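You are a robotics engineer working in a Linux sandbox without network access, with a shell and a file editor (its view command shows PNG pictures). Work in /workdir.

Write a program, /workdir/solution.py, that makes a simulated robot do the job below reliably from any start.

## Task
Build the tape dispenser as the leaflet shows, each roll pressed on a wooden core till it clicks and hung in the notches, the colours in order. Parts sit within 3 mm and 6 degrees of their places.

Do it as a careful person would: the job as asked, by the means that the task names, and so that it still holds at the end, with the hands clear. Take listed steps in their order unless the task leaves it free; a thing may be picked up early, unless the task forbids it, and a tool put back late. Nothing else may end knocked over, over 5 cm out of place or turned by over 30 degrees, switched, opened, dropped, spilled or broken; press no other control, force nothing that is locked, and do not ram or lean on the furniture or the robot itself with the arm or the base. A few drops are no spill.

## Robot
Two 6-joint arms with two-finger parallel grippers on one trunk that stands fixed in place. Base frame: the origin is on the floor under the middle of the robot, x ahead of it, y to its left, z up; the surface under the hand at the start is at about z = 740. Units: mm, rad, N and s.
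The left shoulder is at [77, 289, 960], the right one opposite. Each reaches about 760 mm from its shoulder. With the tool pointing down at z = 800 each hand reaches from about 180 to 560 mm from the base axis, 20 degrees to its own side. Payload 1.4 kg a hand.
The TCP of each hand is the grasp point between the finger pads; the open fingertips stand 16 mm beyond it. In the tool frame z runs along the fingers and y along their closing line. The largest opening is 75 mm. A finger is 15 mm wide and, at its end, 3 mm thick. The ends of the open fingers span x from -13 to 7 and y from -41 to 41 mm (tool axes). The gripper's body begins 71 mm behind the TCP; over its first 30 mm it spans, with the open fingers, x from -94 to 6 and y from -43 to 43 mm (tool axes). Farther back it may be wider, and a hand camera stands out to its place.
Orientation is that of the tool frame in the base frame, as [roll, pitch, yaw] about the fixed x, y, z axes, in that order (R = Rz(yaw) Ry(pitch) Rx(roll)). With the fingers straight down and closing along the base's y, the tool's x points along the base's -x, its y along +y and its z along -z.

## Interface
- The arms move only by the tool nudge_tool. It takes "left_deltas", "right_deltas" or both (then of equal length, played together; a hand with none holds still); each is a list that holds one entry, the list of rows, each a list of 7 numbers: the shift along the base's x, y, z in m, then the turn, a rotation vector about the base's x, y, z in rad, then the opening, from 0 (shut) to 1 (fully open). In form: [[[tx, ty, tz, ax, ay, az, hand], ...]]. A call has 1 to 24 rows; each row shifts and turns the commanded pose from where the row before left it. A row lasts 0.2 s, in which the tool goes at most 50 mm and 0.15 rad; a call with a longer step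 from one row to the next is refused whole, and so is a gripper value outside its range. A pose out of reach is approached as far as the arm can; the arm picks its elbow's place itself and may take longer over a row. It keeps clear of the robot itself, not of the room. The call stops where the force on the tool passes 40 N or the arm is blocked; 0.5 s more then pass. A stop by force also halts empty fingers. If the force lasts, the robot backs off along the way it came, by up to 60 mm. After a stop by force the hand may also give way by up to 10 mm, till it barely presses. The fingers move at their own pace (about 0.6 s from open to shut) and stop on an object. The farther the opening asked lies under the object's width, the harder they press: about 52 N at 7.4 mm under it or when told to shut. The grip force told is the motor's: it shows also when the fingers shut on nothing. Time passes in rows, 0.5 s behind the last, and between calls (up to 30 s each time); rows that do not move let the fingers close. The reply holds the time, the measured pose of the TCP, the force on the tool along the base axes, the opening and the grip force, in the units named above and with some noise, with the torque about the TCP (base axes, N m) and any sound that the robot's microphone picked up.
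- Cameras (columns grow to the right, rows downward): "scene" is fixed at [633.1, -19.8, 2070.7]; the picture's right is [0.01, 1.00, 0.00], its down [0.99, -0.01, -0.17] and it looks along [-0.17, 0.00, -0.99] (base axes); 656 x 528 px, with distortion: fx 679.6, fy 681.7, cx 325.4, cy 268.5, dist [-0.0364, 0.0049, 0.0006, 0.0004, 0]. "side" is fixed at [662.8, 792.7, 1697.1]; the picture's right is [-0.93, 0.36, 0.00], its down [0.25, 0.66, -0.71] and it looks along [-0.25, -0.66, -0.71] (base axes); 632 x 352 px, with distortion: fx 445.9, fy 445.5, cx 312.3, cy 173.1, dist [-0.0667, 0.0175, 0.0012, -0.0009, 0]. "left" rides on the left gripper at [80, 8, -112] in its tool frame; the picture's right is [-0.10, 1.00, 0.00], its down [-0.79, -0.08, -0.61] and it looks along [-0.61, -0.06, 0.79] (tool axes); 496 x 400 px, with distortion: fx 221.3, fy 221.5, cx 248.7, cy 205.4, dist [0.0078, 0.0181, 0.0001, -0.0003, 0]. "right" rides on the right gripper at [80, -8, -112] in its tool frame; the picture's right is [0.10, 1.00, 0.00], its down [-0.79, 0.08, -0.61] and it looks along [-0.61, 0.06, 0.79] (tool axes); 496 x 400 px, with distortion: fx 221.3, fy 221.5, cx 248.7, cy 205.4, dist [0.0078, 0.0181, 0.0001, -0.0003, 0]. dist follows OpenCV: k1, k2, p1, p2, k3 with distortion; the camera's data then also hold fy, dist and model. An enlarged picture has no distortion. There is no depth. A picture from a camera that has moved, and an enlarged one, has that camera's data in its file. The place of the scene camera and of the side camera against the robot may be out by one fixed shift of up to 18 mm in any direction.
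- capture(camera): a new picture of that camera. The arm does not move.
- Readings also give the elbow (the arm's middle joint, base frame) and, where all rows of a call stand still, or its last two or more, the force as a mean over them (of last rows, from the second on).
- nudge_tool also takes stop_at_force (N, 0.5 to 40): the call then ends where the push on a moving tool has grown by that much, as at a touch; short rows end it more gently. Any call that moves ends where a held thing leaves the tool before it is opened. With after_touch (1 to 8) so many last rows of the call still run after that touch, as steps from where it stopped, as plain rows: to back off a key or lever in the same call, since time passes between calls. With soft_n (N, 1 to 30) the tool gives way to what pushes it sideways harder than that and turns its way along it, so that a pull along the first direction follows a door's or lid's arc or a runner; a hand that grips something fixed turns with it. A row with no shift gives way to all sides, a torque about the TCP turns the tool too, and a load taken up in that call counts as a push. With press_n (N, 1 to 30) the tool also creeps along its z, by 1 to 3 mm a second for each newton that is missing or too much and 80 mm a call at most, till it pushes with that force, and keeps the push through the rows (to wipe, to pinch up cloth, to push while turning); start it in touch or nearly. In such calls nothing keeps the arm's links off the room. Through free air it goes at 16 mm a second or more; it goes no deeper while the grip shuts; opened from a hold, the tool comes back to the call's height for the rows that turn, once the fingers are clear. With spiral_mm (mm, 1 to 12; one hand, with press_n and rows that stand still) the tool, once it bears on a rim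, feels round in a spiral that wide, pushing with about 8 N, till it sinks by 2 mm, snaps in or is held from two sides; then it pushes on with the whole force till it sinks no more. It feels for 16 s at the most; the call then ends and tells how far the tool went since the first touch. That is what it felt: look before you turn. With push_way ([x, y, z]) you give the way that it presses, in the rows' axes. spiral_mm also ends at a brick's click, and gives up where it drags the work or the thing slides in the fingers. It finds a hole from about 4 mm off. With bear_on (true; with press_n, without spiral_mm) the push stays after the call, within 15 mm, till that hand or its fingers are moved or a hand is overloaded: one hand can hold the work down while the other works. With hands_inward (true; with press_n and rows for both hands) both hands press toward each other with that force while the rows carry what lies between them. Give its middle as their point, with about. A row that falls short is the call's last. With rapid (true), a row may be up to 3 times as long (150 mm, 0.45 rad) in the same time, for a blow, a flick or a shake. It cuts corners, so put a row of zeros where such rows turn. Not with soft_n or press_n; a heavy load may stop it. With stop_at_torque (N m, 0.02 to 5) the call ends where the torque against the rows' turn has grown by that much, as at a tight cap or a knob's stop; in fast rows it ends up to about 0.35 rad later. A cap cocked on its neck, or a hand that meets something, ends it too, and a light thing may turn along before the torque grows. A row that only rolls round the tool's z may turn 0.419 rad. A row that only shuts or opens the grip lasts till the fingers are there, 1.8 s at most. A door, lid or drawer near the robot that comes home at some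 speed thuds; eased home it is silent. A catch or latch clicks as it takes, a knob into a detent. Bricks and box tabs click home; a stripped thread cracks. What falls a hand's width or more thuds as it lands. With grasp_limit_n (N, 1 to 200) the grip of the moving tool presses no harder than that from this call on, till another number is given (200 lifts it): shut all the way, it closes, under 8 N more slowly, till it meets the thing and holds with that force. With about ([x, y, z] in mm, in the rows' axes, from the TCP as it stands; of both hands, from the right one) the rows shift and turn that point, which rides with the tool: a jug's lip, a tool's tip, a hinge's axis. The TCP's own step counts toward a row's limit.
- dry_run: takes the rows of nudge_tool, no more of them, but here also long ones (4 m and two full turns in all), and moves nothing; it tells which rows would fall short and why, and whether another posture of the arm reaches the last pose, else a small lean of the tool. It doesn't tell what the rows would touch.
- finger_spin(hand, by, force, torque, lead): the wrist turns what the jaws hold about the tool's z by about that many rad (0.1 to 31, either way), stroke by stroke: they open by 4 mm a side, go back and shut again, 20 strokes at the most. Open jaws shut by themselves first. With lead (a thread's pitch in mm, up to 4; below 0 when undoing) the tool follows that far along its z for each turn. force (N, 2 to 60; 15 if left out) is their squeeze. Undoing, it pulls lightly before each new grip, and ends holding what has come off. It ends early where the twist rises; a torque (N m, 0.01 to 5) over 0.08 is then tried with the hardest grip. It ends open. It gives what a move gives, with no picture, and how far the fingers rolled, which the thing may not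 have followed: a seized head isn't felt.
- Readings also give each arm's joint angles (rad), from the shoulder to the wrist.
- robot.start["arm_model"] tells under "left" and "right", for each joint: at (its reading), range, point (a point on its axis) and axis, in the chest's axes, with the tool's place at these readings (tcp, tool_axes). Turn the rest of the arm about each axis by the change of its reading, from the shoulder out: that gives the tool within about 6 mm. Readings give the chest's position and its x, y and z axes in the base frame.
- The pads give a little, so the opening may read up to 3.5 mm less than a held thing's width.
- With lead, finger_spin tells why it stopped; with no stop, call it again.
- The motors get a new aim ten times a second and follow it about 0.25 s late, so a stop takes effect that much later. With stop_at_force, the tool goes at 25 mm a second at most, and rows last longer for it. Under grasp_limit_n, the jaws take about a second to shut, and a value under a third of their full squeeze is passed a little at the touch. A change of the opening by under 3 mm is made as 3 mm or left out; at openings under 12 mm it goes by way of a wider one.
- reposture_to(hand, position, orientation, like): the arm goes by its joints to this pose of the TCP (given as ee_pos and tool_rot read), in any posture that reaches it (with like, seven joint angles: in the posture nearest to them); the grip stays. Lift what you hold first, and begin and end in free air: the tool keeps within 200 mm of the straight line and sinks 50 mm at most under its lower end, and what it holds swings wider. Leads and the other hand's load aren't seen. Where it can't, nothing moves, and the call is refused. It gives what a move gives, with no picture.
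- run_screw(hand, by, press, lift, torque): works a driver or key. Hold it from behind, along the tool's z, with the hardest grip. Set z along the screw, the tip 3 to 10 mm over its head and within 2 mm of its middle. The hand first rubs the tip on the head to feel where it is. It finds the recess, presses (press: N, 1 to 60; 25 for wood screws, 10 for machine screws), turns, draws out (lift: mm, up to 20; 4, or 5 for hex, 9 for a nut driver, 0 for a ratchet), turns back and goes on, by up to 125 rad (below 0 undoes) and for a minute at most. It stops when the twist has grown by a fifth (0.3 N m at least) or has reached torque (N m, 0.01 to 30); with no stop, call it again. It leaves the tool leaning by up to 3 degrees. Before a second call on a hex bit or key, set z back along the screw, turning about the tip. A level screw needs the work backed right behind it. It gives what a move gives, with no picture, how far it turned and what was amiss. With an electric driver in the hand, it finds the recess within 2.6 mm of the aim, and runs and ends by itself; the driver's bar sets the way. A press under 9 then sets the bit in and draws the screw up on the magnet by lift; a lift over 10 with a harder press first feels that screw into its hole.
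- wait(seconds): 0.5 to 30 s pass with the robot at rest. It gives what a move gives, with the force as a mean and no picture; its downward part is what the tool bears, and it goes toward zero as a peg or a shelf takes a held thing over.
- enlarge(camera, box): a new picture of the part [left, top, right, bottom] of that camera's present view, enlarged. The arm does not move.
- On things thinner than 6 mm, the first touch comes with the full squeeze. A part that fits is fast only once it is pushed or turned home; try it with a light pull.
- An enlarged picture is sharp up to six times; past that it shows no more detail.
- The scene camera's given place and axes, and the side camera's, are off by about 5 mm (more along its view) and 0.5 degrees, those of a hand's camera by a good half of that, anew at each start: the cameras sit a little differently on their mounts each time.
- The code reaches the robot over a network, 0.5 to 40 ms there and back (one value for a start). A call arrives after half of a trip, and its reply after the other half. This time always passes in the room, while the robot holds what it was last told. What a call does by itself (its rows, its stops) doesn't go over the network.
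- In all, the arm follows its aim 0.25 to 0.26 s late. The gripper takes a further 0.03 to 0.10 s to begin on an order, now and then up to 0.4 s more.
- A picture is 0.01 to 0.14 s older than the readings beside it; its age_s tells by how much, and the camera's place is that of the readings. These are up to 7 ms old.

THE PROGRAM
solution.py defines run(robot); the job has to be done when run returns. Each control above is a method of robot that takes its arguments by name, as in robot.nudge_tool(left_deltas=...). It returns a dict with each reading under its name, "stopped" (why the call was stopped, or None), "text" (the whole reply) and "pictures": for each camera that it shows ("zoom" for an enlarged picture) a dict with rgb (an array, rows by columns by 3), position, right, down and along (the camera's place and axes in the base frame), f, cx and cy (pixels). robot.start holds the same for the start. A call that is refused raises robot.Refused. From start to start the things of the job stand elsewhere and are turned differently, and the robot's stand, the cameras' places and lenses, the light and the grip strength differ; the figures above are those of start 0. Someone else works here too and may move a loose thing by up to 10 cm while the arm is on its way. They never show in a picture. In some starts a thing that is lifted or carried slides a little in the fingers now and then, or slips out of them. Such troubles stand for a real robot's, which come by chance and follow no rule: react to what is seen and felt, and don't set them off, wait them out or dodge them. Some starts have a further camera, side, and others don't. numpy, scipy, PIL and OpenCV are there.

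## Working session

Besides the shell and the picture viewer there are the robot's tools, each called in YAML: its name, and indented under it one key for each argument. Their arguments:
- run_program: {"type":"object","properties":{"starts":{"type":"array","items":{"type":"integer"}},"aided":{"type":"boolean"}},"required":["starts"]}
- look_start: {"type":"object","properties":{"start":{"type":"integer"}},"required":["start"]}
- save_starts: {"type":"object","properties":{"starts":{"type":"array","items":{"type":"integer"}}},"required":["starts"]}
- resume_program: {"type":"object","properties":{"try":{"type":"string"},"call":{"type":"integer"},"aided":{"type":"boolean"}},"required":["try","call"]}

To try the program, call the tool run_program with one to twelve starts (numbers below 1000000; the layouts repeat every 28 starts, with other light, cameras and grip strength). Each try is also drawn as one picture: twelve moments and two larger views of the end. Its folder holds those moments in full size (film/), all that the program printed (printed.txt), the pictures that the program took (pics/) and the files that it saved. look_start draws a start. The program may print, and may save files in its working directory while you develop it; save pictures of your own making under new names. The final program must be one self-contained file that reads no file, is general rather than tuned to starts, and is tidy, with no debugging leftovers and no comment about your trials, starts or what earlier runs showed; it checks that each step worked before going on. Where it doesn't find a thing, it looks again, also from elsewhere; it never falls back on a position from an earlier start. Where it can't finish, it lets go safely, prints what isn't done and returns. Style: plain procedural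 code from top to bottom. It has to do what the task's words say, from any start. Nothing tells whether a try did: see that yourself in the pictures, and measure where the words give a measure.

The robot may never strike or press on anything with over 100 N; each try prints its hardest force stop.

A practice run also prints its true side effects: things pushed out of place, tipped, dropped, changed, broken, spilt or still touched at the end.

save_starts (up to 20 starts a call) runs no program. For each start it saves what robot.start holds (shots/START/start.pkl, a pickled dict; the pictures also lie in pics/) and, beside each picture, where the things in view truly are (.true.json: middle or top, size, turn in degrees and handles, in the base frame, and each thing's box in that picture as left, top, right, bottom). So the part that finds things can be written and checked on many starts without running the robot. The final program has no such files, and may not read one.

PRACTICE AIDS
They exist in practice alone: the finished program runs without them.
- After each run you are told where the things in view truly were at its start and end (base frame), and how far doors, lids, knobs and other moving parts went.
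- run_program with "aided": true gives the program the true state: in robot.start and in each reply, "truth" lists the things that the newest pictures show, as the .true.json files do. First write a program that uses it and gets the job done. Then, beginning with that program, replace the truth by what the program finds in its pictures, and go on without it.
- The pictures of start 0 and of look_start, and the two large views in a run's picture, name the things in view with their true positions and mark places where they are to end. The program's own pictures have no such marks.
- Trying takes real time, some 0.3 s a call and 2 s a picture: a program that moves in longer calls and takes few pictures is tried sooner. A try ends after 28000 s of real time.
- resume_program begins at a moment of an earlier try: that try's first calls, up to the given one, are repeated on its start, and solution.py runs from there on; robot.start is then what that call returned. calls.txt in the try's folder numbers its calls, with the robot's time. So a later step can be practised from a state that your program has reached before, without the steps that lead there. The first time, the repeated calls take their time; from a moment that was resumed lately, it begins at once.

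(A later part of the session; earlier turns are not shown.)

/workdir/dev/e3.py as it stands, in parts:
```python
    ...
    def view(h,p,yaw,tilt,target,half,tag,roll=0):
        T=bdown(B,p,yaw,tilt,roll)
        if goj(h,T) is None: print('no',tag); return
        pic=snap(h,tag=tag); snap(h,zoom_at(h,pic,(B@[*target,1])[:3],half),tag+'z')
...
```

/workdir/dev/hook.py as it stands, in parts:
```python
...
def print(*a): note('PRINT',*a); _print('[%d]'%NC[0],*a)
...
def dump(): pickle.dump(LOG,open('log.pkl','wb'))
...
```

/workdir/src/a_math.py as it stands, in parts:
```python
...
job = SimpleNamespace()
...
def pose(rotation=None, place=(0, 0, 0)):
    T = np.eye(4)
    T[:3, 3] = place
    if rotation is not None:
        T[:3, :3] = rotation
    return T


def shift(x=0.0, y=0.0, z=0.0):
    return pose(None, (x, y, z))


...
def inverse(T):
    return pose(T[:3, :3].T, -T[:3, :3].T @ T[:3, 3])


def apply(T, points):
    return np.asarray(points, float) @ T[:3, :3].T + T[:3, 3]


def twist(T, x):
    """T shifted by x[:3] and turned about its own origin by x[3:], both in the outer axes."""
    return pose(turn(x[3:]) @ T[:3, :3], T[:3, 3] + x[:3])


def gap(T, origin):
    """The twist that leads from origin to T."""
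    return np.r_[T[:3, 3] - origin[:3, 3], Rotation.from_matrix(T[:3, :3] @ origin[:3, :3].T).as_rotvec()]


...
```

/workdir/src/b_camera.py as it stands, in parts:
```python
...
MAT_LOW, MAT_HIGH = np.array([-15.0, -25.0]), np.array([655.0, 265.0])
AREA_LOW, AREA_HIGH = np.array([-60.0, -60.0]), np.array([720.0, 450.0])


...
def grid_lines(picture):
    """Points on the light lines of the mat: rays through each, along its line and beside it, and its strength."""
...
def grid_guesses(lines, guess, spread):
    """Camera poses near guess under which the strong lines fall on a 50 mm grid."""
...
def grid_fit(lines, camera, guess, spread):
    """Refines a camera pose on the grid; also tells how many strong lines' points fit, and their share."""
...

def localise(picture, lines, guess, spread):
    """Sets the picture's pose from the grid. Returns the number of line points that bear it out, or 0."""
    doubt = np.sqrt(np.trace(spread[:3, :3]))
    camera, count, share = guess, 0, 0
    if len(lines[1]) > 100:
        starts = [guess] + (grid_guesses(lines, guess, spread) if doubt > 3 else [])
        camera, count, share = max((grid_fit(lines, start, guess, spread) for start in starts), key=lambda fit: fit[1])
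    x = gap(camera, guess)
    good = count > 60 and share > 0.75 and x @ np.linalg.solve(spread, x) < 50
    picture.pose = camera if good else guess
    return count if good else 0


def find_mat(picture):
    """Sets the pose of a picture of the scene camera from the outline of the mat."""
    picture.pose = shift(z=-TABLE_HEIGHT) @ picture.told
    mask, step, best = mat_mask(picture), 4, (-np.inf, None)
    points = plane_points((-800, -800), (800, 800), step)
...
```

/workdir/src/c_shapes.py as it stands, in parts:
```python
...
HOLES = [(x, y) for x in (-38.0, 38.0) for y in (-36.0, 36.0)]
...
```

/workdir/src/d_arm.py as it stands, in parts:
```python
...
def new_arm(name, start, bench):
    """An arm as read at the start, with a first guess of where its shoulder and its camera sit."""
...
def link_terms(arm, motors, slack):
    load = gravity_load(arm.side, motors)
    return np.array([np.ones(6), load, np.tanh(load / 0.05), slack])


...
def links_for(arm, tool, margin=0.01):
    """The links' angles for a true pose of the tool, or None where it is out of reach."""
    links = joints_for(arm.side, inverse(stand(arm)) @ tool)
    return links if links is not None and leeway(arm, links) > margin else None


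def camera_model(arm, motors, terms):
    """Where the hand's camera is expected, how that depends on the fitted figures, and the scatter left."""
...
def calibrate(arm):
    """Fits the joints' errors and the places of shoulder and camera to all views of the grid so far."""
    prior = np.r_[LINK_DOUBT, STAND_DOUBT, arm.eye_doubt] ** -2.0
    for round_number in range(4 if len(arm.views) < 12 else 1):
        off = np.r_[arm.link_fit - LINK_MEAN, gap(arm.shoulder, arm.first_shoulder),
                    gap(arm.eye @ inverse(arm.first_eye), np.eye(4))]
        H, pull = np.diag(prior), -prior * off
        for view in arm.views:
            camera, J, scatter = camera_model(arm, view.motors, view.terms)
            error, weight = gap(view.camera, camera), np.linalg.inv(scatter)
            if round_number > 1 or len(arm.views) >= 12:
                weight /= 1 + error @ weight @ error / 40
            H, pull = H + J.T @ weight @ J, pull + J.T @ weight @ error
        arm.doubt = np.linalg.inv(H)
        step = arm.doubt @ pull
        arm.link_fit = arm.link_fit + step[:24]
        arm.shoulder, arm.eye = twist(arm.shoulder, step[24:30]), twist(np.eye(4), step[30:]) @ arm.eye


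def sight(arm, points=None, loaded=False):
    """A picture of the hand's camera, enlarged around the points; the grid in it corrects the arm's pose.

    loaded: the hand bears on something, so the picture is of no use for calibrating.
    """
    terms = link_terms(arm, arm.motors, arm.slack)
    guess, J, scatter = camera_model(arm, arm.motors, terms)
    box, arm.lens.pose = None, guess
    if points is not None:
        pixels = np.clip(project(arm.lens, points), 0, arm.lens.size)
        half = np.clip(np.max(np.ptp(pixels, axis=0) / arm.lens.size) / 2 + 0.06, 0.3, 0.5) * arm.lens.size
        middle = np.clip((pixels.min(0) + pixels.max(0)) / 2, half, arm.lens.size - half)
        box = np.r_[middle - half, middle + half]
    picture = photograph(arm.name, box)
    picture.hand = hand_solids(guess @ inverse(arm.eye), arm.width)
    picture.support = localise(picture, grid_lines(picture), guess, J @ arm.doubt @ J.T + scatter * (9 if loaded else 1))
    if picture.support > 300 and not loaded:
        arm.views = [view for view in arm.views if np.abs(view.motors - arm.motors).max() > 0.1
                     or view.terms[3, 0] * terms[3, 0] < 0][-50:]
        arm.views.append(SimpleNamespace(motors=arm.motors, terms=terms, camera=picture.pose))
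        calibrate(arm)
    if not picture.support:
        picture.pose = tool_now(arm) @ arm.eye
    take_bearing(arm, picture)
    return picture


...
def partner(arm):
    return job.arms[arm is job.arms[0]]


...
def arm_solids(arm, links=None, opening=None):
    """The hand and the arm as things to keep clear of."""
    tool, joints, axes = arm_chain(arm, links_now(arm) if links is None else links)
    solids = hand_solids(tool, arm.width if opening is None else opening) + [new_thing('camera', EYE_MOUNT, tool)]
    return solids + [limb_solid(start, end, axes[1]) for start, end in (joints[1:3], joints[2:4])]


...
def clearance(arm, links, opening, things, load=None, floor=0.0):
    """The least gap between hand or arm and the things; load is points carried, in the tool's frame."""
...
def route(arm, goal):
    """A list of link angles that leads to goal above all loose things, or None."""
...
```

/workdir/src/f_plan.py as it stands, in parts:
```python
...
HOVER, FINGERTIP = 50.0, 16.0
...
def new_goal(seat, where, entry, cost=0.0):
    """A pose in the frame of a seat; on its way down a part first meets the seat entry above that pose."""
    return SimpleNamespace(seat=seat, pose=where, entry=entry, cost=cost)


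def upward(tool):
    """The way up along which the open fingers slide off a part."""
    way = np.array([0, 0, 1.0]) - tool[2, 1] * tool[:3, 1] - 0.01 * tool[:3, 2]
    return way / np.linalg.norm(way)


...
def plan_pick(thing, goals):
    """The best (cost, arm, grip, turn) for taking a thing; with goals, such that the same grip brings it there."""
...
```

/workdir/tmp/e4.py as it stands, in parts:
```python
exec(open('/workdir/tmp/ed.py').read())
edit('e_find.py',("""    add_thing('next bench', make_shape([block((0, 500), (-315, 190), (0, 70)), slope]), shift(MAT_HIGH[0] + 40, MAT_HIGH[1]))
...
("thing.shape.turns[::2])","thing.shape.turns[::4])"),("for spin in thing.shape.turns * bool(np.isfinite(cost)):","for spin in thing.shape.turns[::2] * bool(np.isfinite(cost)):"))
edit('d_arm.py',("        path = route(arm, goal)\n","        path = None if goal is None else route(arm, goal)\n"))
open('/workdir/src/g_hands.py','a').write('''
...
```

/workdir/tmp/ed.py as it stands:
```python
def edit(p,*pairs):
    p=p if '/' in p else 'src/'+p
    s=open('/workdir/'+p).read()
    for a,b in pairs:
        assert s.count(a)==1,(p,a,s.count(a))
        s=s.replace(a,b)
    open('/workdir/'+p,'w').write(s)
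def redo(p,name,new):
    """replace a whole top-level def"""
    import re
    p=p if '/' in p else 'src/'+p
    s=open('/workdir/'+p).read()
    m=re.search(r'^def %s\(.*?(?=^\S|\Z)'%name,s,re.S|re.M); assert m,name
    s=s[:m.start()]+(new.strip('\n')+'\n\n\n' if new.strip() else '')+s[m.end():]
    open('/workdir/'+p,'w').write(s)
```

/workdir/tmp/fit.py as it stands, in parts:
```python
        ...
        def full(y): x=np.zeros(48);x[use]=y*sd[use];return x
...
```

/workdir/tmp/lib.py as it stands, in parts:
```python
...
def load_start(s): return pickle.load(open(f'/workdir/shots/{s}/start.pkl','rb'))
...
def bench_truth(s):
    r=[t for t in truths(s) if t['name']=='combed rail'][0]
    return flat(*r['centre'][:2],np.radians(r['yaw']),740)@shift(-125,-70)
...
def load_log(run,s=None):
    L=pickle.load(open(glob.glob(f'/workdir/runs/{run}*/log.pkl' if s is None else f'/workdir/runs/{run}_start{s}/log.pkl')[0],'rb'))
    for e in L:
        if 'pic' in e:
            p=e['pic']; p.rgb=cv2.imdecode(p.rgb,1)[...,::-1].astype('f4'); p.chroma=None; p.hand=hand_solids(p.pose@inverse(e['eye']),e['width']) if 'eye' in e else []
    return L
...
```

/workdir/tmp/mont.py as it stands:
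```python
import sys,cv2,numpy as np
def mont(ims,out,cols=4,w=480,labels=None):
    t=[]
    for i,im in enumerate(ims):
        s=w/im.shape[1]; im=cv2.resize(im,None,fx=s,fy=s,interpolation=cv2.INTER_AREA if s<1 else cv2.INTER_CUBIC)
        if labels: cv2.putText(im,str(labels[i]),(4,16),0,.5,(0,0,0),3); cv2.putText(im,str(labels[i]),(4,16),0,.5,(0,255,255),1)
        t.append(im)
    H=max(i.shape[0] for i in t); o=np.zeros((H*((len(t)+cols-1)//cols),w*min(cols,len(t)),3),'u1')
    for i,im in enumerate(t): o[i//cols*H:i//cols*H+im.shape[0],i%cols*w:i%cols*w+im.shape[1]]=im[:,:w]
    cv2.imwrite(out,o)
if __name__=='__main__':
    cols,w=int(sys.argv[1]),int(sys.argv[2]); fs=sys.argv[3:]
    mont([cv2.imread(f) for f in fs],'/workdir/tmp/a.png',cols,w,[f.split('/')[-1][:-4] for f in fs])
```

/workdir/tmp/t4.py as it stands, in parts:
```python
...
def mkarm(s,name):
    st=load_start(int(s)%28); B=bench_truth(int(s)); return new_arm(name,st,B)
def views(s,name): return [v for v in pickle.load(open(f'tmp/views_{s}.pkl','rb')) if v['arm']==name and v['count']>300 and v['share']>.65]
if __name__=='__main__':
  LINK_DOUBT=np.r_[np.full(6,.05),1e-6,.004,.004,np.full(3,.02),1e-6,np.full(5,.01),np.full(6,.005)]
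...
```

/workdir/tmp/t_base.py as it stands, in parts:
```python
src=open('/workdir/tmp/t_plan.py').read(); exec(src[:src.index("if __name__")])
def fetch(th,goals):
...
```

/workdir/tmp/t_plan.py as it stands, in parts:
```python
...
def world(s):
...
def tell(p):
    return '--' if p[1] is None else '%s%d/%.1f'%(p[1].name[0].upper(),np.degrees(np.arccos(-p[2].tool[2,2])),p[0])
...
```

```bash
cd /workdir && cat > tmp/t5.py <<'EOF'
src=open('/workdir/tmp/t4.py').read(); exec(src[:src.index("if __name__")])
LINK_DOUBT=np.r_[np.full(6,.05),1e-6,.004,.004,np.full(3,.02),1e-6,np.full(5,.01),np.full(6,.005)]
STAND_DOUBT=np.array([25,25,10,.03,.03,.03])
for s,name,N in((128,'right',30),(126,'right',14)):
        V=views(s,name); a=mkarm(s,name)
        a.views=[SimpleNamespace(motors=v['motors'],terms=link_terms(a,v['motors'],v['slack']),camera=v['cam']) for v in V]
        keep=a.views; a.views=keep[:8]; calibrate(a); a.views=keep
        for k in range(5): calibrate(a)
        print(np.degrees(a.link_fit[:6]).round(1),gap(a.eye@inverse(a.first_eye),np.eye(4))*(1,1,1,57,57,57),gap(a.shoulder,a.first_shoulder)*(1,1,1,57,57,57))
        for v,w in list(zip(V,a.views))[:N]:
            r=gap(w.camera,camera_model(a,w.motors,w.terms)[0]); u=gap(v['cam'],v['used'])
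            print(v['n'],v['support'],v['count'],'%.2f'%v['share'],v['motors'].round(1),(r*(1,1,1,57,57,57)).round(1),(u*(1,1,1,57,57,57)).round(1))
EOF
python tmp/t5.py
```

```text
[-0.1  1.2 -1.5 -1.9 -1.  -3.8] [ 2.46  1.49 -4.74 -0.16  0.26 -0.05] [-0.65 -6.74  1.9   0.34 -0.54 -0.02]
37 824 807 0.98 [ 0.7  0.4  1.9  0.9  1.6 -0. ] [-2.   0.4  0.2  0.2 -0.4 -0.1] [ 1.1  0.2  0.2 -0.1  0.2  0.1]
39 1512 1641 1.00 [0.9 1.  0.9 1.3 1.4 1.5] [ 0.4  1.1  0.6 -0.1 -0.1  0. ] [ 3.  -0.4 -1.6  0.2  0.5  0.2]
42 0 428 0.96 [ 0.2  0.6  1.2  1.4  1.5 -1.3] [-3.9 -0.7 -0.3 -0.  -0.3  0. ] [ 2.5  2.7  1.3  0.5 -0.1  0.2]
45 0 1339 1.00 [0.2 0.3 2.1 0.7 1.1 1.4] [ 0.1  0.2  0.5 -0.   0.1 -0. ] [ 4.9 -1.5  4.2  1.2  0.7  0.1]
47 0 1465 0.97 [0.2 0.8 1.3 1.3 1.1 0.6] [-1.3  2.   0.5 -0.1  0.   0.2] [5.5 0.9 0.8 0.9 0.8 0.1]
50 973 1044 0.98 [ 0.9  0.9  1.1  1.1  1.9 -0.6] [-0.5 -0.5  0.7  0.3 -0.2  0. ] [ 0.6  0.2 -1.2  0.   0.1  0.2]
52 733 951 0.99 [ 0.7  0.5  1.7  0.6  1.5 -1.3] [ 0.2 -0.2  0.7  0.1  0.1 -0. ] [1.3 0.2 1.1 0.2 0.4 0.4]
54 1009 1104 0.98 [1.  0.8 1.1 1.1 1.7 0.6] [-0.2  1.6  1.4  0.  -0.3 -0. ] [ 2.2  0.9 -1.  -0.1  0.4  0.3]
56 552 669 0.96 [ 0.5  0.9  0.9  1.3  1.2 -0.6] [-0.5 -1.1  1.3  0.2 -0.2 -0. ] [ 1.9  0.8 -1.   0.1  0.5  0.3]
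58 0 306 0.80 [ 0.6  0.4  1.9  1.   2.  -0.7] [-2.6  0.1 -0.4  0.1 -0.3  0. ] [-0.7  0.1  0.2 -0.   0.2 -0.1]
60 0 658 0.91 [0.1 0.1 2.1 0.8 1.3 0.3] [-3.7  0.8  2.2 -0.1 -0.5 -0.2] [ 0.7 -0.3  2.3  0.4  0.4  0.1]
62 935 1084 0.98 [ 0.7  0.7  1.3  1.4  1.4 -0. ] [-1.3  0.3 -0.1  0.2  0.1 -0. ] [ 1.8  0.9 -1.2 -0.1  0.4  0. ]
64 1179 1477 0.99 [0.4 0.7 1.3 1.1 1.4 1.4] [ 0.6  0.2  0.6 -0.1  0.1  0. ] [ 3.1 -2.6  0.6  0.4  0.6  0.2]
67 1570 2060 1.00 [ 0.9  1.   1.   1.   1.5 -0.7] [0.3 0.6 0.3 0.  0.1 0.1] [ 1.7  0.7 -1.2 -0.1  0.6  0.2]
69 0 1958 1.00 [ 0.9  1.   1.1  1.   1.5 -0.7] [-0.3  0.5  0.4  0.2  0.1  0.1] [ 1.5  0.4 -1.   0.   0.6  0.3]
74 0 1323 1.00 [ 0.9  1.   1.1  1.   1.5 -0.7] [ 0.3  0.  -0.7 -0.  -0.1  0.1] [ 0.9 -0.  -1.  -0.2  0.1  0.3]
76 0 1168 1.00 [0.8 1.1 0.8 1.1 1.7 0.8] [ 1.4  0.8 -0.2  0.1 -0.1  0.1] [ 4.2 -1.  -1.7  0.1  0.8  0.5]
81 1374 1824 1.00 [0.8 1.1 0.8 1.2 1.7 0.8] [ 1.5  0.4 -1.1  0.1 -0.1  0. ] [ 3.7 -0.8 -1.3  0.3  1.   0.2]
214 365 363 0.99 [0.2 1.  1.  0.8 1.6 0.1] [-3.  -0.5  2.3 -0.4 -0.8 -0.5] [ 0.3 -0.4  0.3  0.1  0.1 -0. ]
216 361 359 1.00 [0.2 1.  1.1 0.7 1.6 0.1] [-2.7 -0.5  1.7 -0.5 -0.8 -0.5] [ 0.3 -0.5  0.2  0.1  0.1 -0. ]
223 306 308 1.00 [0.2 1.  1.  0.8 1.6 0.1] [-2.9 -0.5  1.2 -0.6 -0.9 -0.4] [ 0.2 -0.3  0.5  0.   0.   0.1]
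225 0 1414 1.00 [0.4 0.5 1.8 0.5 1.6 0.1] [-0.  -0.4 -0.1  0.   0.   0. ] [ 3.6 -1.   0.1  0.5  1.   0.5]
227 0 1322 1.00 [0.4 0.6 1.9 0.3 1.6 0.1] [-0.2 -0.1  0.  -0.   0.1  0. ] [ 2.  -1.  -1.7  0.2  0.4  0.3]
231 970 1283 1.00 [0.4 0.6 1.9 0.3 1.6 0.1] [ 0.1 -0.1 -0.1 -0.   0.  -0.1] [ 3.1 -0.8 -0.5  0.4  1.   0.4]
236 0 1279 1.00 [0.4 0.6 1.9 0.3 1.6 0.1] [-0.2 -0.1 -0.1  0.  -0.  -0. ] [ 2.7 -0.8 -0.5  0.5  1.   0.5]
240 1057 1408 1.00 [0.4 0.5 1.9 0.4 1.6 0.1] [ 0.6  0.2 -0.2  0.1 -0.  -0.1] [ 3.6 -0.8 -0.7  0.3  1.   0.4]
242 0 1342 1.00 [0.4 0.6 1.9 0.3 1.6 0.1] [-0.3 -0.  -0.   0.1  0.  -0. ] [ 3.  -1.1 -0.7  0.3  1.   0.4]
246 0 1290 1.00 [0.4 0.6 1.9 0.3 1.6 0.1] [-0.2 -0.1 -0.2  0.1  0.1 -0.1] [ 2.7 -0.4  0.4 -0.   0.8  0.4]
250 0 1438 1.00 [0.4 0.5 1.9 0.4 1.6 0.1] [ 0.2 -0.3  0.2  0.1  0.  -0.1] [ 3.5 -1.   0.1  0.4  1.   0.4]
252 1017 1314 1.00 [0.4 0.6 1.9 0.3 1.6 0.1] [-0.3 -0.1 -0.2 -0.   0.  -0. ] [ 3.  -0.7 -0.8  0.4  1.   0.4]
[ 0.3  1.8  2.4 -2.  -2.7  1.1] [-1.49  0.69 -4.19 -0.06  0.27  0.01] [-3.98  4.82  2.41  1.33 -0.01  0.09]
38 755 836 0.85 [ 0.3  0.1  2.   1.   1.4 -0. ] [-0.7 -0.7 -0.  -0.   0.   0. ] [ 0.4  0.2 -0.3 -0.   0.1 -0. ]
43 0 1075 0.76 [ 0.7  0.9  0.8  1.3  1.8 -1.3] [ 0.9  2.9 -1.1  0.   0.1 -0.2] [ 5.9 -5.6 -2.9 -0.1  0.6 -0.1]
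48 0 568 0.76 [ 0.6  1.   0.8  1.1  1.4 -0. ] [ 0.3  1.7  1.4  0.2 -0.2  0. ] [ 2.9 -0.2  2.8  0.2  0.1  0.4]
50 985 1068 0.83 [ 0.8  0.3  1.9  0.9  2.1 -1. ] [-0.  -0.2  0.5  0.  -0.1  0.1] [ 1.8 -0.8 -0.5  0.1  0.3  0.1]
52 0 704 0.81 [0.9 0.5 1.5 1.1 2.  0.8] [ 0.4  0.1  0.2  0.   0.2 -0.3] [ 2.  -0.4  0.2 -0.3  0.3 -0.9]
54 0 713 0.77 [ 0.5  0.6  1.6  1.3  1.8 -0.3] [ 0.  -0.4 -1.1 -0.1 -0.3  0.1] [ 2.  -0.9 -0.2  0.  -0.2 -0.6]
58 692 713 0.81 [ 0.2  0.1  2.1  1.   1.3 -0.8] [-0.6  0.2 -0.3 -0.2 -0.1 -0.1] [ 0.3  0.2 -0.3 -0.   0.1 -0.1]
60 0 756 0.83 [ 0.6 -0.1  2.2  0.7  1.7  0.5] [-0.7  0.2 -0.5  0.2  0.2 -0.1] [ 1.5  0.8 -1.2 -0.3  0.2 -0.2]
62 0 702 0.82 [ 0.7  0.2  2.   1.   2.  -0.3] [-0.  -0.9 -0.3 -0.2  0.2 -0.2] [ 2.2 -0.9 -1.4 -0.2 -0.2 -0.6]
65 0 833 0.67 [0.1 0.1 2.2 0.8 1.3 0.9] [ 0.6 -0.8  1.1  0.2  0.1  0.4] [ 3.6 -0.7  1.8 -0.2  0.4 -0. ]
```

```bash
cd /workdir && cat > tmp/t2.py <<'EOF'
exec(open('/workdir/tmp/lib.py').read())
S=np.diag([8,8,6,.03,.03,.03])**2*25
for run,s,ns in(('027',126,[38,40,43]),('027',128,[37,39,42,214,231])):
  L=load_log(run,s)
  for e in L:
    if e['kind']=='sight' and e['cam']=='right' and (ns is None or e['pic'].n in ns):
        p=e['pic']; ln=grid_lines(p); g=p.pose; c=g
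        print(s,p.n,p.support,p.f)
        for k in range(4):
            c,n,sh=grid_fit(ln,c,g,S); x=gap(c,g)
            print('    ',n,'%.2f'%sh,x[:3].round(1),np.degrees(x[3:]).round(2))
EOF
python tmp/t2.py
```

```text
126 38 755 221.3
     982 1.00 [12.4 -1.6 -3.6] [0.4  2.69 0.01]
     982 1.00 [12.4 -1.6 -3.6] [0.4  2.69 0.01]
     982 1.00 [12.4 -1.6 -3.6] [0.4  2.69 0.01]
     982 1.00 [12.4 -1.6 -3.6] [0.4  2.69 0.01]
126 40 0 221.3
     1114 1.00 [16.7  4.4  1.5] [-0.73  2.59 -0.05]
     1114 1.00 [16.7  4.4  1.5] [-0.73  2.59 -0.05]
     1114 1.00 [16.7  4.4  1.5] [-0.73  2.59 -0.05]
     1114 1.00 [16.7  4.4  1.5] [-0.73  2.59 -0.05]
126 43 0 221.3
     1405 1.00 [14.5 -4.5 -1.5] [-0.43  2.23 -0.02]
     1405 1.00 [14.5 -4.5 -1.5] [-0.43  2.23 -0.02]
     1405 1.00 [14.5 -4.5 -1.5] [-0.43  2.23 -0.02]
     1405 1.00 [14.5 -4.5 -1.5] [-0.43  2.23 -0.02]
128 37 824 221.3
     820 0.99 [ 4.3 -0.1 -0.2] [0.03 0.87 0.32]
     820 0.99 [ 4.3 -0.1 -0.2] [0.03 0.87 0.32]
     820 0.99 [ 4.3 -0.1 -0.2] [0.03 0.87 0.32]
     820 0.99 [ 4.3 -0.1 -0.2] [0.03 0.87 0.32]
128 39 1512 221.3
     1643 1.00 [ 3.5 -1.1 -2. ] [0.35 0.6  0.22]
     1643 1.00 [ 3.5 -1.1 -2. ] [0.35 0.6  0.22]
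     1643 1.00 [ 3.5 -1.1 -2. ] [0.35 0.6  0.22]
     1643 1.00 [ 3.5 -1.1 -2. ] [0.35 0.6  0.22]
128 42 0 221.3
     431 0.97 [6.7 2.1 0.3] [0.68 0.71 0.2 ]
     431 0.97 [6.7 2.1 0.3] [0.68 0.71 0.2 ]
     431 0.97 [6.7 2.1 0.3] [0.68 0.71 0.2 ]
     431 0.97 [6.7 2.1 0.3] [0.68 0.71 0.2 ]
128 214 365 368.8
     367 1.00 [ 2.6 -1.6 -1.6] [0.69 0.83 0.31]
     367 1.00 [ 2.6 -1.6 -1.6] [0.69 0.83 0.31]
     367 1.00 [ 2.6 -1.6 -1.6] [0.69 0.83 0.31]
     367 1.00 [ 2.6 -1.6 -1.6] [0.69 0.83 0.31]
128 231 970 365.6
     1283 1.00 [ 3.4 -0.8 -0.6] [0.4  1.12 0.47]
     1283 1.00 [ 3.4 -0.8 -0.6] [0.4  1.12 0.47]
     1283 1.00 [ 3.4 -0.8 -0.6] [0.4  1.12 0.47]
     1283 1.00 [ 3.4 -0.8 -0.6] [0.4  1.12 0.47]
```

```bash
cd /workdir && cat > tmp/t6.py <<'EOF'
exec(open('/workdir/tmp/lib.py').read())
S=np.diag([8,8,6,.03,.03,.03])**2*25
out=[]
for s in sys.argv[2:]:
  L=load_log('027',s); M={}; SL={'left':np.zeros(6),'right':np.zeros(6)}; k=0
  for e in L:
    if e['kind']=='send':
        a=e['arm']
        if a in M: SL[a]=np.clip(SL[a]+(e['motors']-M[a])/0.004,-1,1)
        M[a]=e['motors']
    if e['kind']=='sight':
        p=e['pic']; ln=grid_lines(p)
        out.append(dict(s=s,n=p.n,arm=e['cam'],motors=M[e['cam']],slack=SL[e['cam']].copy(),lines=(ln[0].astype('f4'),ln[1].astype('f4')),used=p.pose,support=p.support,held=e['held'],eye=e['eye'],f=p.f))
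pickle.dump(out,open(f'tmp/lines_{sys.argv[1]}.pkl','wb'))
EOF
(python tmp/t6.py a 114 116 121 126 128 129 & python tmp/t6.py b 112 113 115 119 125 123; wait); ls -la tmp/lines*
cat > tmp/t7.py <<'EOF'
exec(open('/workdir/tmp/lib.py').read())
S=np.diag([8,8,6,.03,.03,.03])**2*25
V=pickle.load(open('tmp/lines_a.pkl','rb'))+pickle.load(open('tmp/lines_b.pkl','rb'))
acc={}
for v in V[::3]:
    if len(v['lines'][1])<3000: continue
    c,n,sh=grid_fit(v['lines'],v['used'],v['used'],S)
    if sh<.95 or n<700: continue
    local,st=v['lines']; ways=local@c[:3,:3].T; hit,along,beside=ways*(c[2,3]/np.maximum(-ways[...,2:],.05)); i=np.arange(len(st))
    ax=np.argmin(np.abs(along-hit)[:,:2],axis=1); sc=np.abs(beside-hit)[i,ax]; pos=hit[i,ax]+c[ax,3]; k=np.rint(pos/10).astype(int); er=pos-10*k
    ok=(np.abs(along-hit)[i,ax]<.3*np.abs(along-hit)[i,1-ax])&(sc<1)&(abs(er)<.8)
    for a in(0,1):
        for kk in np.unique(k[ok&(ax==a)]):
            m=ok&(ax==a)&(k==kk)
            if m.sum()>25: acc.setdefault((a,kk),[]).append(np.median(er[m]))
for a in(0,1):
    ks=sorted(k for b,k in acc if b==a and len(acc[a,k])>3)
    print(a,ks[0],np.array([np.median(acc[a,k]) for k in ks]).round(2)); print('  sd',np.median([np.std(acc[a,k]) for k in ks]).round(2))
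pickle.dump(acc,open('tmp/acc.pkl','wb'))
EOF
python tmp/t7.py
```

```text
-rw-r--r-- 1 agent agent 182743467 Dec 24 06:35 tmp/lines_a.pkl
-rw-r--r-- 1 agent agent 106623924 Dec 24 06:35 tmp/lines_b.pkl
0 0 [-0.02  0.33 -0.09 -0.42 -0.14  0.13 -0.22  0.05 -0.3   0.04  0.1  -0.01 -0.24  0.05 -0.16 -0.32 -0.35 -0.65 -0.38 -0.1   0.08 -0.09 -0.4  -0.06 -0.31  0.05 -0.23 -0.06 -0.08 -0.04 -0.31 -0.08  0.13
 -0.1   0.21  0.05 -0.49 -0.2   0.1  -0.25  0.04 -0.3  -0.03 -0.33 -0.    0.05 -0.02 -0.34 -0.03 -0.35 -0.04 -0.4  -0.09 -0.42 -0.12  0.08 -0.11 -0.29 -0.64 -0.24 -0.03 -0.15 -0.64 -0.02]
  sd 0.08
1 -2 [ 0.07  0.18 -0.02  0.16  0.13  0.13  0.13 -0.11  0.01  0.06 -0.01 -0.03  0.15 -0.08 -0.05  0.    0.02 -0.15  0.08  0.11  0.16  0.13 -0.06  0.14  0.16  0.15  0.15  0.02]
  sd 0.09
```

```bash
cd /workdir && python - <<'EOF'
exec(open('/workdir/tmp/ed.py').read())
edit('b_camera.py',("""AREA_LOW, AREA_HIGH = np.array([-60.0, -60.0]), np.array([720.0, 450.0])
""","""AREA_LOW, AREA_HIGH = np.array([-60.0, -60.0]), np.array([720.0, 450.0])
"""))
redo('b_camera.py','grid_fit','''
def grid_fit(lines, camera, spread):
    """Refines a camera pose on the grid; also tells its doubt, how many strong lines' points fit, and their share."""
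    local, strength = lines
    prior, index, strong = np.linalg.inv(spread), np.arange(len(strength)), strength > 0.45
    for pitch, width in ((50, 4), (50, 2.5), (50, 1.5), (50, 0.8), (10, 0.6), (10, 0.4), (10, 0.4)):
        ways = local @ camera[:3, :3].T
        hit, along, beside = ways * (camera[2, 3] / np.maximum(-ways[..., 2:], 0.05))
        axis = np.argmin(np.abs(along - hit)[:, :2], axis=1)
        scale = np.abs(beside - hit)[index, axis] + 1e-6
        usable = (np.abs(along - hit)[index, axis] < 0.3 * np.abs(along - hit)[index, 1 - axis]) & (scale < 2.5)
        error = (hit[index, axis] + camera[axis, 3] + pitch / 2) % pitch - pitch / 2
        slope = np.eye(3)[axis] - np.outer(hit[index, axis] / hit[:, 2], (0, 0, 1))
        J = np.c_[slope, np.cross(hit, slope)]
        weight = (usable & (strong | (pitch == 10))) * np.minimum(2 * strength, 1) ** 2
        weight /= (1 + (error / np.maximum(width, 0.5 * scale)) ** 2) ** 2 * (scale ** 2 + (width / 2) ** 2)
        H = J.T * weight @ J
        camera = twist(camera, -np.linalg.solve(H + prior, J.T @ (weight * error)))
    fits = usable & strong & (np.abs((hit[index, axis] + camera[axis, 3] + 25) % 50 - 25) < np.maximum(scale, 0.5))
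    return SimpleNamespace(camera=camera, doubt=np.linalg.inv(0.02 * H + 0.01 * prior), count=int(fits.sum()),
                           share=fits.sum() / max((usable & strong).sum(), 1))
''')
redo('b_camera.py','localise','''
def localise(picture, lines, guess, spread):
    """Sets the picture's pose from the grid and a guess with its spread. Returns what the grid alone says, or None."""
    picture.pose = guess
    if len(lines[1]) < 100:
        return None
    unsure = np.trace(spread[:3, :3]) > 9
    found = max((grid_fit(lines, start, spread) for start in [guess] + (grid_guesses(lines, guess, spread) if unsure else [])),
                key=lambda found: found.count)
    x = gap(found.camera, guess)
    surprise = x @ np.linalg.solve(spread + found.doubt, x)
    if found.count < 60 or found.share < 0.8 or surprise > (400 if found.count > 400 and found.share > 0.93 else 50):
        return None
    spread = spread * max(surprise / 12, 1)
    picture.pose = twist(guess, spread @ np.linalg.solve(spread + found.doubt, x))
    return found
''')
edit('d_arm.py',("""            error, weight = gap(view.camera, camera), np.linalg.inv(scatter)
""","""            error, weight = gap(view.camera, camera), np.linalg.inv(scatter + view.doubt)
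"""),("""    picture.support = localise(picture, grid_lines(picture), guess, J @ arm.doubt @ J.T + scatter * (9 if loaded else 1))
""","""    grid = localise(picture, grid_lines(picture), guess, J @ arm.doubt @ J.T + scatter * (9 if loaded else 1))
    picture.support = grid.count if grid else 0
"""),("camera=picture.pose))\n        calibrate(arm)","camera=grid.camera, doubt=grid.doubt))\n        calibrate(arm)"))
EOF
cat > tmp/t8.py <<'EOF'
exec(open('/workdir/tmp/lib.py').read())
V=pickle.load(open('tmp/lines_%s.pkl'%sys.argv[1],'rb'))
if len(sys.argv)>2: exec(sys.argv[2])
RES={}
for s in sorted({v['s'] for v in V}):
  for name in('left','right'):
    W=[v for v in V if v['s']==s and v['arm']==name][:70]
    a=new_arm(name,load_start(int(s)%28),bench_truth(int(s))); rows=[]; miss=0
    for k,v in enumerate(W):
        terms=link_terms(a,v['motors'],v['slack']); guess,J,sc=camera_model(a,v['motors'],terms); P=J@a.doubt@J.T+sc
        if k==0: a.shoulder=a.first_shoulder=shift(*(v['used'][:2,3]-guess[:2,3])*.5)@a.shoulder; guess,J,sc=camera_model(a,v['motors'],terms)
        p=SimpleNamespace(); g=localise(p,v['lines'],guess,P)
        RES[s,v['n']]=p.pose
        if not g: miss+=1; continue
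        x=gap(g.camera,guess); rows.append([k,x@np.linalg.solve(P+g.doubt,x),g.share,*gap(p.pose,guess),*np.sqrt(np.diag(g.doubt))])
        if g.count>300:
            a.views=[w for w in a.views if np.abs(w.motors-v['motors']).max()>.1 or w.terms[3,0]*terms[3,0]<0][-50:]
            a.views.append(SimpleNamespace(motors=v['motors'],terms=terms,camera=g.camera,doubt=g.doubt)); calibrate(a)
    R=np.array(rows); late=R[R[:,0]>=8]
    print(s,name[0],len(W),'miss',miss,'chi early',R[:8,1].round().astype(int),'late med %.1f max %.1f'%(np.median(late[:,1]),late[:,1].max()) if len(late) else '','share min %.2f'%R[:,2].min(),'jump',(np.sqrt((late[:,3:9]**2).mean(0))*(1,1,1,57,57,57)).round(2) if len(late) else '','off',np.degrees(a.link_fit[:6]).round(1))
pickle.dump(RES,open('tmp/res_%s.pkl'%sys.argv[1],'wb'))
EOF
(python tmp/t8.py a > tmp/o1.txt & python tmp/t8.py b > tmp/o2.txt; wait); cat tmp/o1.txt tmp/o2.txt
```

```text
114 l 70 miss 0 chi early [2 0 0 1 1 0 0 0] late med 0.4 max 8.4 share min 0.88 jump [0.42 0.17 0.22 0.04 0.03 0.06] off [ 0.5  0.5  0.2 -0.5  2.6 -1.4]
114 r 60 miss 0 chi early [0 1 2 2 1 0 1 1] late med 0.6 max 8.6 share min 0.96 jump [0.22 0.32 0.23 0.06 0.06 0.07] off [-0.4 -0.   0.7  1.5 -2.  -0.4]
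116 l 70 miss 0 chi early [1 2 0 2 1 0 1 0] late med 0.3 max 2.4 share min 0.91 jump [0.3  0.2  0.18 0.04 0.02 0.05] off [-0.3  0.3  0.1  1.5 -1.3  0. ]
116 r 64 miss 1 chi early [8 2 4 1 1 2 1 1] late med 0.7 max 4.1 share min 0.91 jump [0.4  0.34 0.3  0.06 0.1  0.04] off [0.4 0.3 0.2 3.3 2.4 3.9]
121 l 70 miss 0 chi early [0 3 1 3 2 1 2 0] late med 0.4 max 1.6 share min 0.95 jump [0.23 0.18 0.24 0.04 0.03 0.05] off [-0.3  0.9 -0.1  2.1 -1.   0.3]
121 r 13 miss 0 chi early [0 0 1 0 0 0 0 0] late med 1.5 max 7.0 share min 0.96 jump [0.86 1.53 0.73 0.04 0.08 0.15] off [ 0.2 -0.3  0.3  0.2  0.7  0.2]
126 l 8 miss 0 chi early [2 1 2 1 2 1 2 0]  share min 0.98 jump  off [ 0.2  0.8 -0.1  2.5  1.   2.5]
126 r 14 miss 0 chi early [2 1 0 1 1 1 1 0] late med 0.6 max 1.3 share min 0.97 jump [0.23 0.17 0.22 0.09 0.11 0.04] off [-0.7 -0.3  0.5 -2.2 -3.  -0.3]
128 l 70 miss 0 chi early [1 1 1 1 1 1 1 0] late med 0.3 max 9.7 share min 0.97 jump [0.31 0.24 0.15 0.05 0.05 0.07] off [-0.4  0.5  0.3 -1.3 -1.5  1.3]
128 r 70 miss 0 chi early [2 2 1 1 1 1 1 0] late med 0.3 max 1.7 share min 0.80 jump [0.21 0.2  0.19 0.04 0.04 0.03] off [-0.2  0.2 -0.7 -1.1 -1.  -3.9]
129 l 70 miss 0 chi early [1 3 1 0 1 0 0 0] late med 0.3 max 1.0 share min 0.89 jump [0.26 0.21 0.31 0.05 0.03 0.04] off [-0.1  0.3 -0.1 -2.1 -0.   1. ]
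129 r 20 miss 0 chi early [1 1 0 1 2 1 1 0] late med 0.5 max 1.2 share min 0.97 jump [0.31 0.19 0.22 0.03 0.05 0.06] off [-0.3 -0.2  0.8  0.1 -1.3  2.3]
112 l 55 miss 0 chi early [2 1 2 1 1 1 2 0] late med 0.3 max 1.3 share min 0.98 jump [0.23 0.23 0.18 0.04 0.03 0.03] off [0.3 0.5 0.1 1.2 1.8 2.2]
112 r 15 miss 0 chi early [2 2 1 5 0 1 1 0] late med 1.4 max 3.3 share min 0.98 jump [0.37 0.44 0.29 0.07 0.09 0.1 ] off [ 0.3  0.1 -1.  -2.9  1.3  2.6]
113 l 70 miss 0 chi early [1 2 1 2 2 2 0 0] late med 0.3 max 2.7 share min 0.89 jump [0.3  0.27 0.24 0.08 0.03 0.03] off [-0.5  0.8 -0.1  3.  -2.  -0.3]
113 r 8 miss 0 chi early [1 2 2 0 1 0 1 0]  share min 0.85 jump  off [-0.6  0.   0.4  1.9 -2.3  0.3]
115 l 70 miss 0 chi early [8 4 2 1 0 1 1 0] late med 0.4 max 1.3 share min 0.97 jump [0.36 0.16 0.33 0.07 0.03 0.04] off [ 0.2  0.5 -0.6 -2.4  0.   2.7]
115 r 8 miss 0 chi early [1 2 2 0 1 0 1 0]  share min 0.94 jump  off [-0.  -0.4 -0.1  1.8  0.5  2.6]
119 l 70 miss 1 chi early [4 1 2 1 0 2 1 0] late med 0.5 max 1.9 share min 0.83 jump [0.36 0.28 0.22 0.06 0.05 0.04] off [ 0.4  0.1 -0.5 -0.4  1.1 -5. ]
119 r 46 miss 1 chi early [1 4 0 0 2 0 0 0] late med 0.5 max 1.9 share min 0.97 jump [0.18 0.3  0.17 0.05 0.05 0.04] off [ 0.   0.   0.2  0.6  0.6 -0.9]
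123 l 18 miss 0 chi early [2 3 1 1 1 1 1 0] late med 0.4 max 1.0 share min 0.92 jump [0.22 0.44 0.24 0.07 0.05 0.03] off [-0.6 -0.4 -0.1 -2.  -3.   0.9]
123 r 22 miss 0 chi early [2 2 2 1 1 2 1 0] late med 0.5 max 2.7 share min 0.84 jump [0.16 0.59 0.24 0.18 0.07 0.04] off [-0.5 -0.  -0.2 -2.9 -1.9 -1.7]
125 l 70 miss 0 chi early [2 2 0 1 0 1 1 0] late med 0.5 max 2.6 share min 0.91 jump [0.28 0.27 0.21 0.04 0.04 0.06] off [ 0.1 -0.3  0.  -1.   0.6 -3.4]
125 r 63 miss 5 chi early [0 1 1 0 0 1 1 0] late med 0.4 max 8.7 share min 0.97 jump [0.27 0.21 0.2  0.05 0.04 0.06] off [-0.3 -0.3  0.2 -1.2 -1.2  0.3]
```

```bash
cd /workdir && cat > tmp/t9.py <<'EOF'
exec(open('/workdir/tmp/lib.py').read())
import os
if not os.path.exists('tmp/held.pkl'):
  H={}
  for s in '112 113 114 115 116 119 121 125 128 129'.split():
    L=pickle.load(open(f'runs/027_start{s}/log.pkl','rb')); g=0; last=None
    for e in L:
        if e['kind']!='sight': continue
        key=(e['held'],e['cam'])
        if key!=last: g+=1
        last=key
        if e['held'] and e['truth']:
            tr=e['truth']; tr=tr['things'] if isinstance(tr,dict) else tr; tool=e['pic'].pose@inverse(e['eye'])
            c=[apply(inverse(e['bench']),q['centre']) for q in tr if e['held'].replace(' roll',' tape') in q['name']]
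            if c:
                c=min(c,key=lambda c:np.linalg.norm(c-tool[:3,3])); 
                if np.linalg.norm(c-tool[:3,3])<50: H.setdefault((s,g,e['held']),[]).append((e['pic'].n,c,e['pic'].pose,e['eye']))
  pickle.dump(H,open('tmp/held.pkl','wb'))
H=pickle.load(open('tmp/held.pkl','rb')); R={**pickle.load(open('tmp/res_a.pkl','rb')),**pickle.load(open('tmp/res_b.pkl','rb'))}
D={0:[],1:[]}
for (s,g,name),rows in H.items():
    rows=[r for r in rows if (s,r[0]) in R]
    if name!='cheek' or len(rows)<3: continue
    for k in(0,1):
        loc=np.array([apply(rows[0][3]@inverse(R[s,n] if k else P),c) for n,c,P,eye in rows]); D[k]+=[loc[1:6].mean(0)-loc[0]]
for k in D: d=np.array(D[k]); print(k,len(d),'mean',d.mean(0),'sd',d.std(0),'max',abs(d).max(0))
EOF
python tmp/t9.py
for f in 0.1 0.5; do sed "s/0.02 \* H + 0.01/$f * H + 0.01/" src/b_camera.py > tmp/b_alt.py; (python tmp/t8.py a "exec(open('tmp/b_alt.py').read())" > tmp/o1.txt & python tmp/t8.py b "exec(open('tmp/b_alt.py').read())" > tmp/o2.txt; wait); python tmp/t9.py | tail -1; cut -c1-130 tmp/o1.txt | head -4; done
```

```text
0 44 mean [-0.22 -0.14  0.23] sd [0.48 0.41 0.76] max [1.37 0.92 2.16]
1 44 mean [-0.04 -0.08  0.12] sd [0.37 0.33 0.45] max [0.9  0.81 1.06]
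1 44 mean [-0.05 -0.04  0.12] sd [0.37 0.31 0.48] max [0.83 0.59 1.11]
114 l 70 miss 0 chi early [2 1 1 1 1 1 1 1] late med 0.8 max 9.5 share min 0.88 jump [0.46 0.19 0.24 0.04 0.04 0.07] off [ 0.5  0.
114 r 60 miss 0 chi early [0 1 2 2 1 1 2 1] late med 0.9 max 10.0 share min 0.96 jump [0.23 0.34 0.28 0.08 0.08 0.1 ] off [-0.4  0
116 l 70 miss 0 chi early [1 2 0 3 2 1 1 0] late med 0.4 max 3.2 share min 0.93 jump [0.32 0.22 0.21 0.05 0.03 0.06] off [-0.3  0.
116 r 64 miss 1 chi early [9 2 4 3 2 2 1 1] late med 1.1 max 6.6 share min 0.91 jump [0.42 0.37 0.41 0.07 0.12 0.06] off [0.4 0.4 
1 44 mean [-0.07  0.03  0.11] sd [0.38 0.3  0.52] max [0.81 0.61 1.21]
114 l 70 miss 0 chi early [2 1 1 3 1 1 2 1] late med 1.4 max 10.2 share min 0.89 jump [0.51 0.22 0.27 0.06 0.06 0.09] off [ 0.5  0
114 r 60 miss 0 chi early [0 1 3 4 1 1 2 1] late med 1.4 max 10.3 share min 0.96 jump [0.26 0.37 0.32 0.11 0.1  0.11] off [-0.3  0
116 l 70 miss 0 chi early [1 3 1 5 2 2 1 1] late med 0.8 max 6.5 share min 0.93 jump [0.38 0.26 0.27 0.07 0.04 0.07] off [-0.3  0.
116 r 64 miss 1 chi early [9 2 5 8 4 4 3 2] late med 1.8 max 9.9 share min 0.91 jump [0.44 0.47 0.51 0.1  0.13 0.07] off [ 0.5  0.
```

```bash
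cd /workdir && sed -i 's/0.02 \* H + 0.01/0.05 * H + 0.01/' src/b_camera.py && for s in 112 116 119 129; do grep -v "^ *fit\|hold" runs/027_start$s/debug.txt | grep -B5 -m1 "no free way" | cut -c1-150; echo; done
cat > tmp/t1.py <<'EOF'
src=open('/workdir/tmp/t_plan.py').read(); exec(src[:src.index("if __name__")])
for s,k in((0,0),(17,0),(7,2),(4,3)):
    world(s); r=job.rolls[k]; p=plan_pick(r,[new_goal(job.jig,shift(*h,13.5),16) for h in HOLES]); a=p[1]
    T=r.pose@p[3]@p[2].tool; L=links_for(a,shift(*HOVER*upward(T))@T); a.opening=a.width=p[2].opening
    th=job.things+arm_solids(partner(a))
    print(s,r.pose[:3,3].round(),tell(p),L.round(2),'end clearance %.1f'%clearance(a,L,a.opening,th,None,35),'route',route(a,L) is not None,[(t.name,round(clearance(a,L,a.opening,[t]),1)) for t in th if clearance(a,L,a.opening,[t])<30])
EOF
python tmp/t1.py
```

```text
   -> [-0.4 -0.4 -1.2 | -0.0 -0.4 0.0] F [2. 1. 5.]
  let_go right jig  (call 237, t 419, real 645)
  confirm right core jig  (call 239, t 422, real 646)
    sight 240 right n=1193 jump [-0.6 0.6 0.1 | 0.1 0.1 0.0] tcp [530.9 144.4  83.3] w 40.8
  pick right red roll  (call 240, t 422, real 647)
PRINT mishap: the right arm finds no free way

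  confirm left green roll base  (call 731, t 1229, real 1317)
    sight 732 left n=402 jump [0.3 -0.1 -0.1 | -0.0 -0.0 -0.0] tcp [334.3 143.9 119.5] w 28.1
press_roll blue roll blue  (call 732, t 1229, real 1317)
stand_core blue roll  (call 732, t 1229, real 1317)
  pick right core  (call 732, t 1229, real 1321)
PRINT mishap: the right arm finds no free way

   -> [0.3 -0.4 -2.1 | -0.0 -0.0 -0.2] F [-2. -1.  5.]
  let_go right jig  (call 416, t 747, real 906)
  confirm right core jig  (call 418, t 750, real 907)
    sight 419 right n=1069 jump [-0.4 0.2 0.3 | 0.0 0.1 -0.0] tcp [458.7 144.   78.4] w 40.6
  pick right green roll  (call 419, t 750, real 908)
PRINT mishap: the right arm finds no free way

  confirm right rail base  (call 385, t 600, real 829)
    sight 386 right n=1602 jump [-0.2 0.3 0.5 | 0.0 0.1 -0.0] tcp [340.5  86.2 114.2] w 13.1
press_roll red roll red  (call 386, t 600, real 830)
stand_core red roll  (call 386, t 600, real 830)
  pick right red roll  (call 386, t 600, real 832)
PRINT mishap: the right arm finds no free way

0 [583. 364.   0.] R19/0.3 [-0.31  0.27  2.24  0.32  1.73  0.45] end clearance 4.3 route True [('leaflet', np.float64(4.3)), ('wall', np.float64(15.4))]
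17 [598. 330.   0.] R0/0.2 [-0.48  0.73  1.53  0.89  1.57  0.3 ] end clearance 8.5 route True [('leaflet', np.float64(14.2)), ('wall', np.float64(8.5))]
7 [669. 358.   0.] R10/0.2 [-0.13  0.63  1.75  0.9   1.69 -0.74] end clearance 4.6 route True [('next bench', np.float64(4.6)), ('wall', np.float64(11.3))]
4 [558.  11.   0.] R19/0.2 [0.81 0.54 1.99 0.96 1.56 0.02] end clearance 12.7 route True [('trunk', np.float64(12.7)), ('next bench', np.float64(12.7)), ('leaflet', np.float64(12.7)), ('wall', np.float64(12.7)), ('jig', np.float64(12.7)), ('rack', np.float64(12.7)), ('holder', np.float64(12.7)), ('cheek', np.float64(12.7)), ('cheek', np.float64(12.7)), ('cheek', np.float64(12.7)), ('cheek', np.float64(12.7)), ('cheek', np.float64(12.7)), ('rail', np.float64(12.7)), ('base', np.float64(12.7)), ('core', np.float64(12.7)), ('core', np.float64(12.7)), ('core', np.float64(12.7)), ('core', np.float64(12.7)), ('red tape roll', np.float64(12.7)), ('yellow tape roll', np.float64(12.7)), ('green tape roll', np.float64(12.7)), ('blue tape roll', np.float64(12.7)), ('finger', np.float64(12.7)), ('finger', np.float64(12.7)), ('palm', np.float64(12.7)), ('camera', np.float64(12.7)), ('arm', np.float64(12.7)), ('arm', np.float64(12.7))]
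```

```bash
cd /workdir && cat > tmp/t1.py <<'EOF'
src=open('/workdir/tmp/t_plan.py').read(); exec(src[:src.index("if __name__")])
for s,k in((112,0),(129,0),(119,2),(116,-1)):
    world(s%28); L=pickle.load(open(f'runs/027_start{s}/log.pkl','rb')); e=[e for e in L if e['kind']=='sight'][-1]
    for t in job.things:
        for n,sh,P in e['things']:
            if n==t.name and n in('leaflet','wall','trunk'): print('  ',n,(P-t.pose)[:3,3].round(),end=''); t.pose=P
    a=job.arms[1]; a.motors=[e for e in L if e['kind']=='send' and e['arm']=='right'][-1]['motors']
    r=job.rolls[k] if k>=0 else max(job.cores,key=lambda c:c.pose[1,3]); p=plan_pick(r,[new_goal(job.jig,shift(*h,13.5),16) for h in HOLES])
    T=r.pose@p[3]@p[2].tool; G=links_for(a,shift(*HOVER*upward(T))@T); a.opening=a.width=p[2].opening
    th=job.things+arm_solids(partner(a)); t0=time.time(); ro=route(a,G)
    print('\n',s,r.pose[:3,3].round(),tell(p),a.motors.round(2),G.round(2),'end clearance %.1f'%clearance(a,G,a.opening,th,None,35),'route',ro and len(ro),'%.1fs'%(time.time()-t0))
    t0=time.time(); [clearance(a,G,50,th) for _ in range(100)]; print((time.time()-t0)*10,'ms')
EOF
python tmp/t1.py
```

```text
   trunk [ 1. -3.  0.]   leaflet [3. 6. 0.]   wall [ 0. 11.  0.]
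 112 [583. 364.   0.] R29/0.4 [ 0.39  0.18  2.31  0.71  1.55 -0.09] [-0.74  0.52  2.11  0.59  1.05  1.42] end clearance 7.0 route None 0.9s
1.3332819938659668 ms
   trunk [2. 0. 0.]   leaflet [5. 5. 0.]   wall [0. 6. 0.]
 129 [598. 330.   0.] R0/0.2 [ 0.48  0.32  2.    0.3   1.46 -0.24] [-0.48  0.73  1.53  0.89  1.57  0.3 ] end clearance 9.2 route None 1.3s
1.2925171852111816 ms
   trunk [-2.  1.  0.]   leaflet [28.  5.  0.]   wall [0. 5. 0.]
 119 [669. 358.   0.] R10/0.2 [ 0.58  0.68  1.55  0.9   1.55 -0.  ] [-0.13  0.63  1.75  0.9   1.69 -0.74] end clearance 4.6 route 23 0.5s
2.130887508392334 ms
   trunk [-7.  5.  0.]   leaflet [18.  7.  0.]   wall [0. 7. 0.]
 116 [597. 393.   0.] R29/0.1 [-0.98 -0.32  1.61  1.44  1.58  0.02] [-0.3   0.42  2.05  0.17  1.72  0.27] end clearance 6.0 route 17 0.3s
1.788179874420166 ms
```

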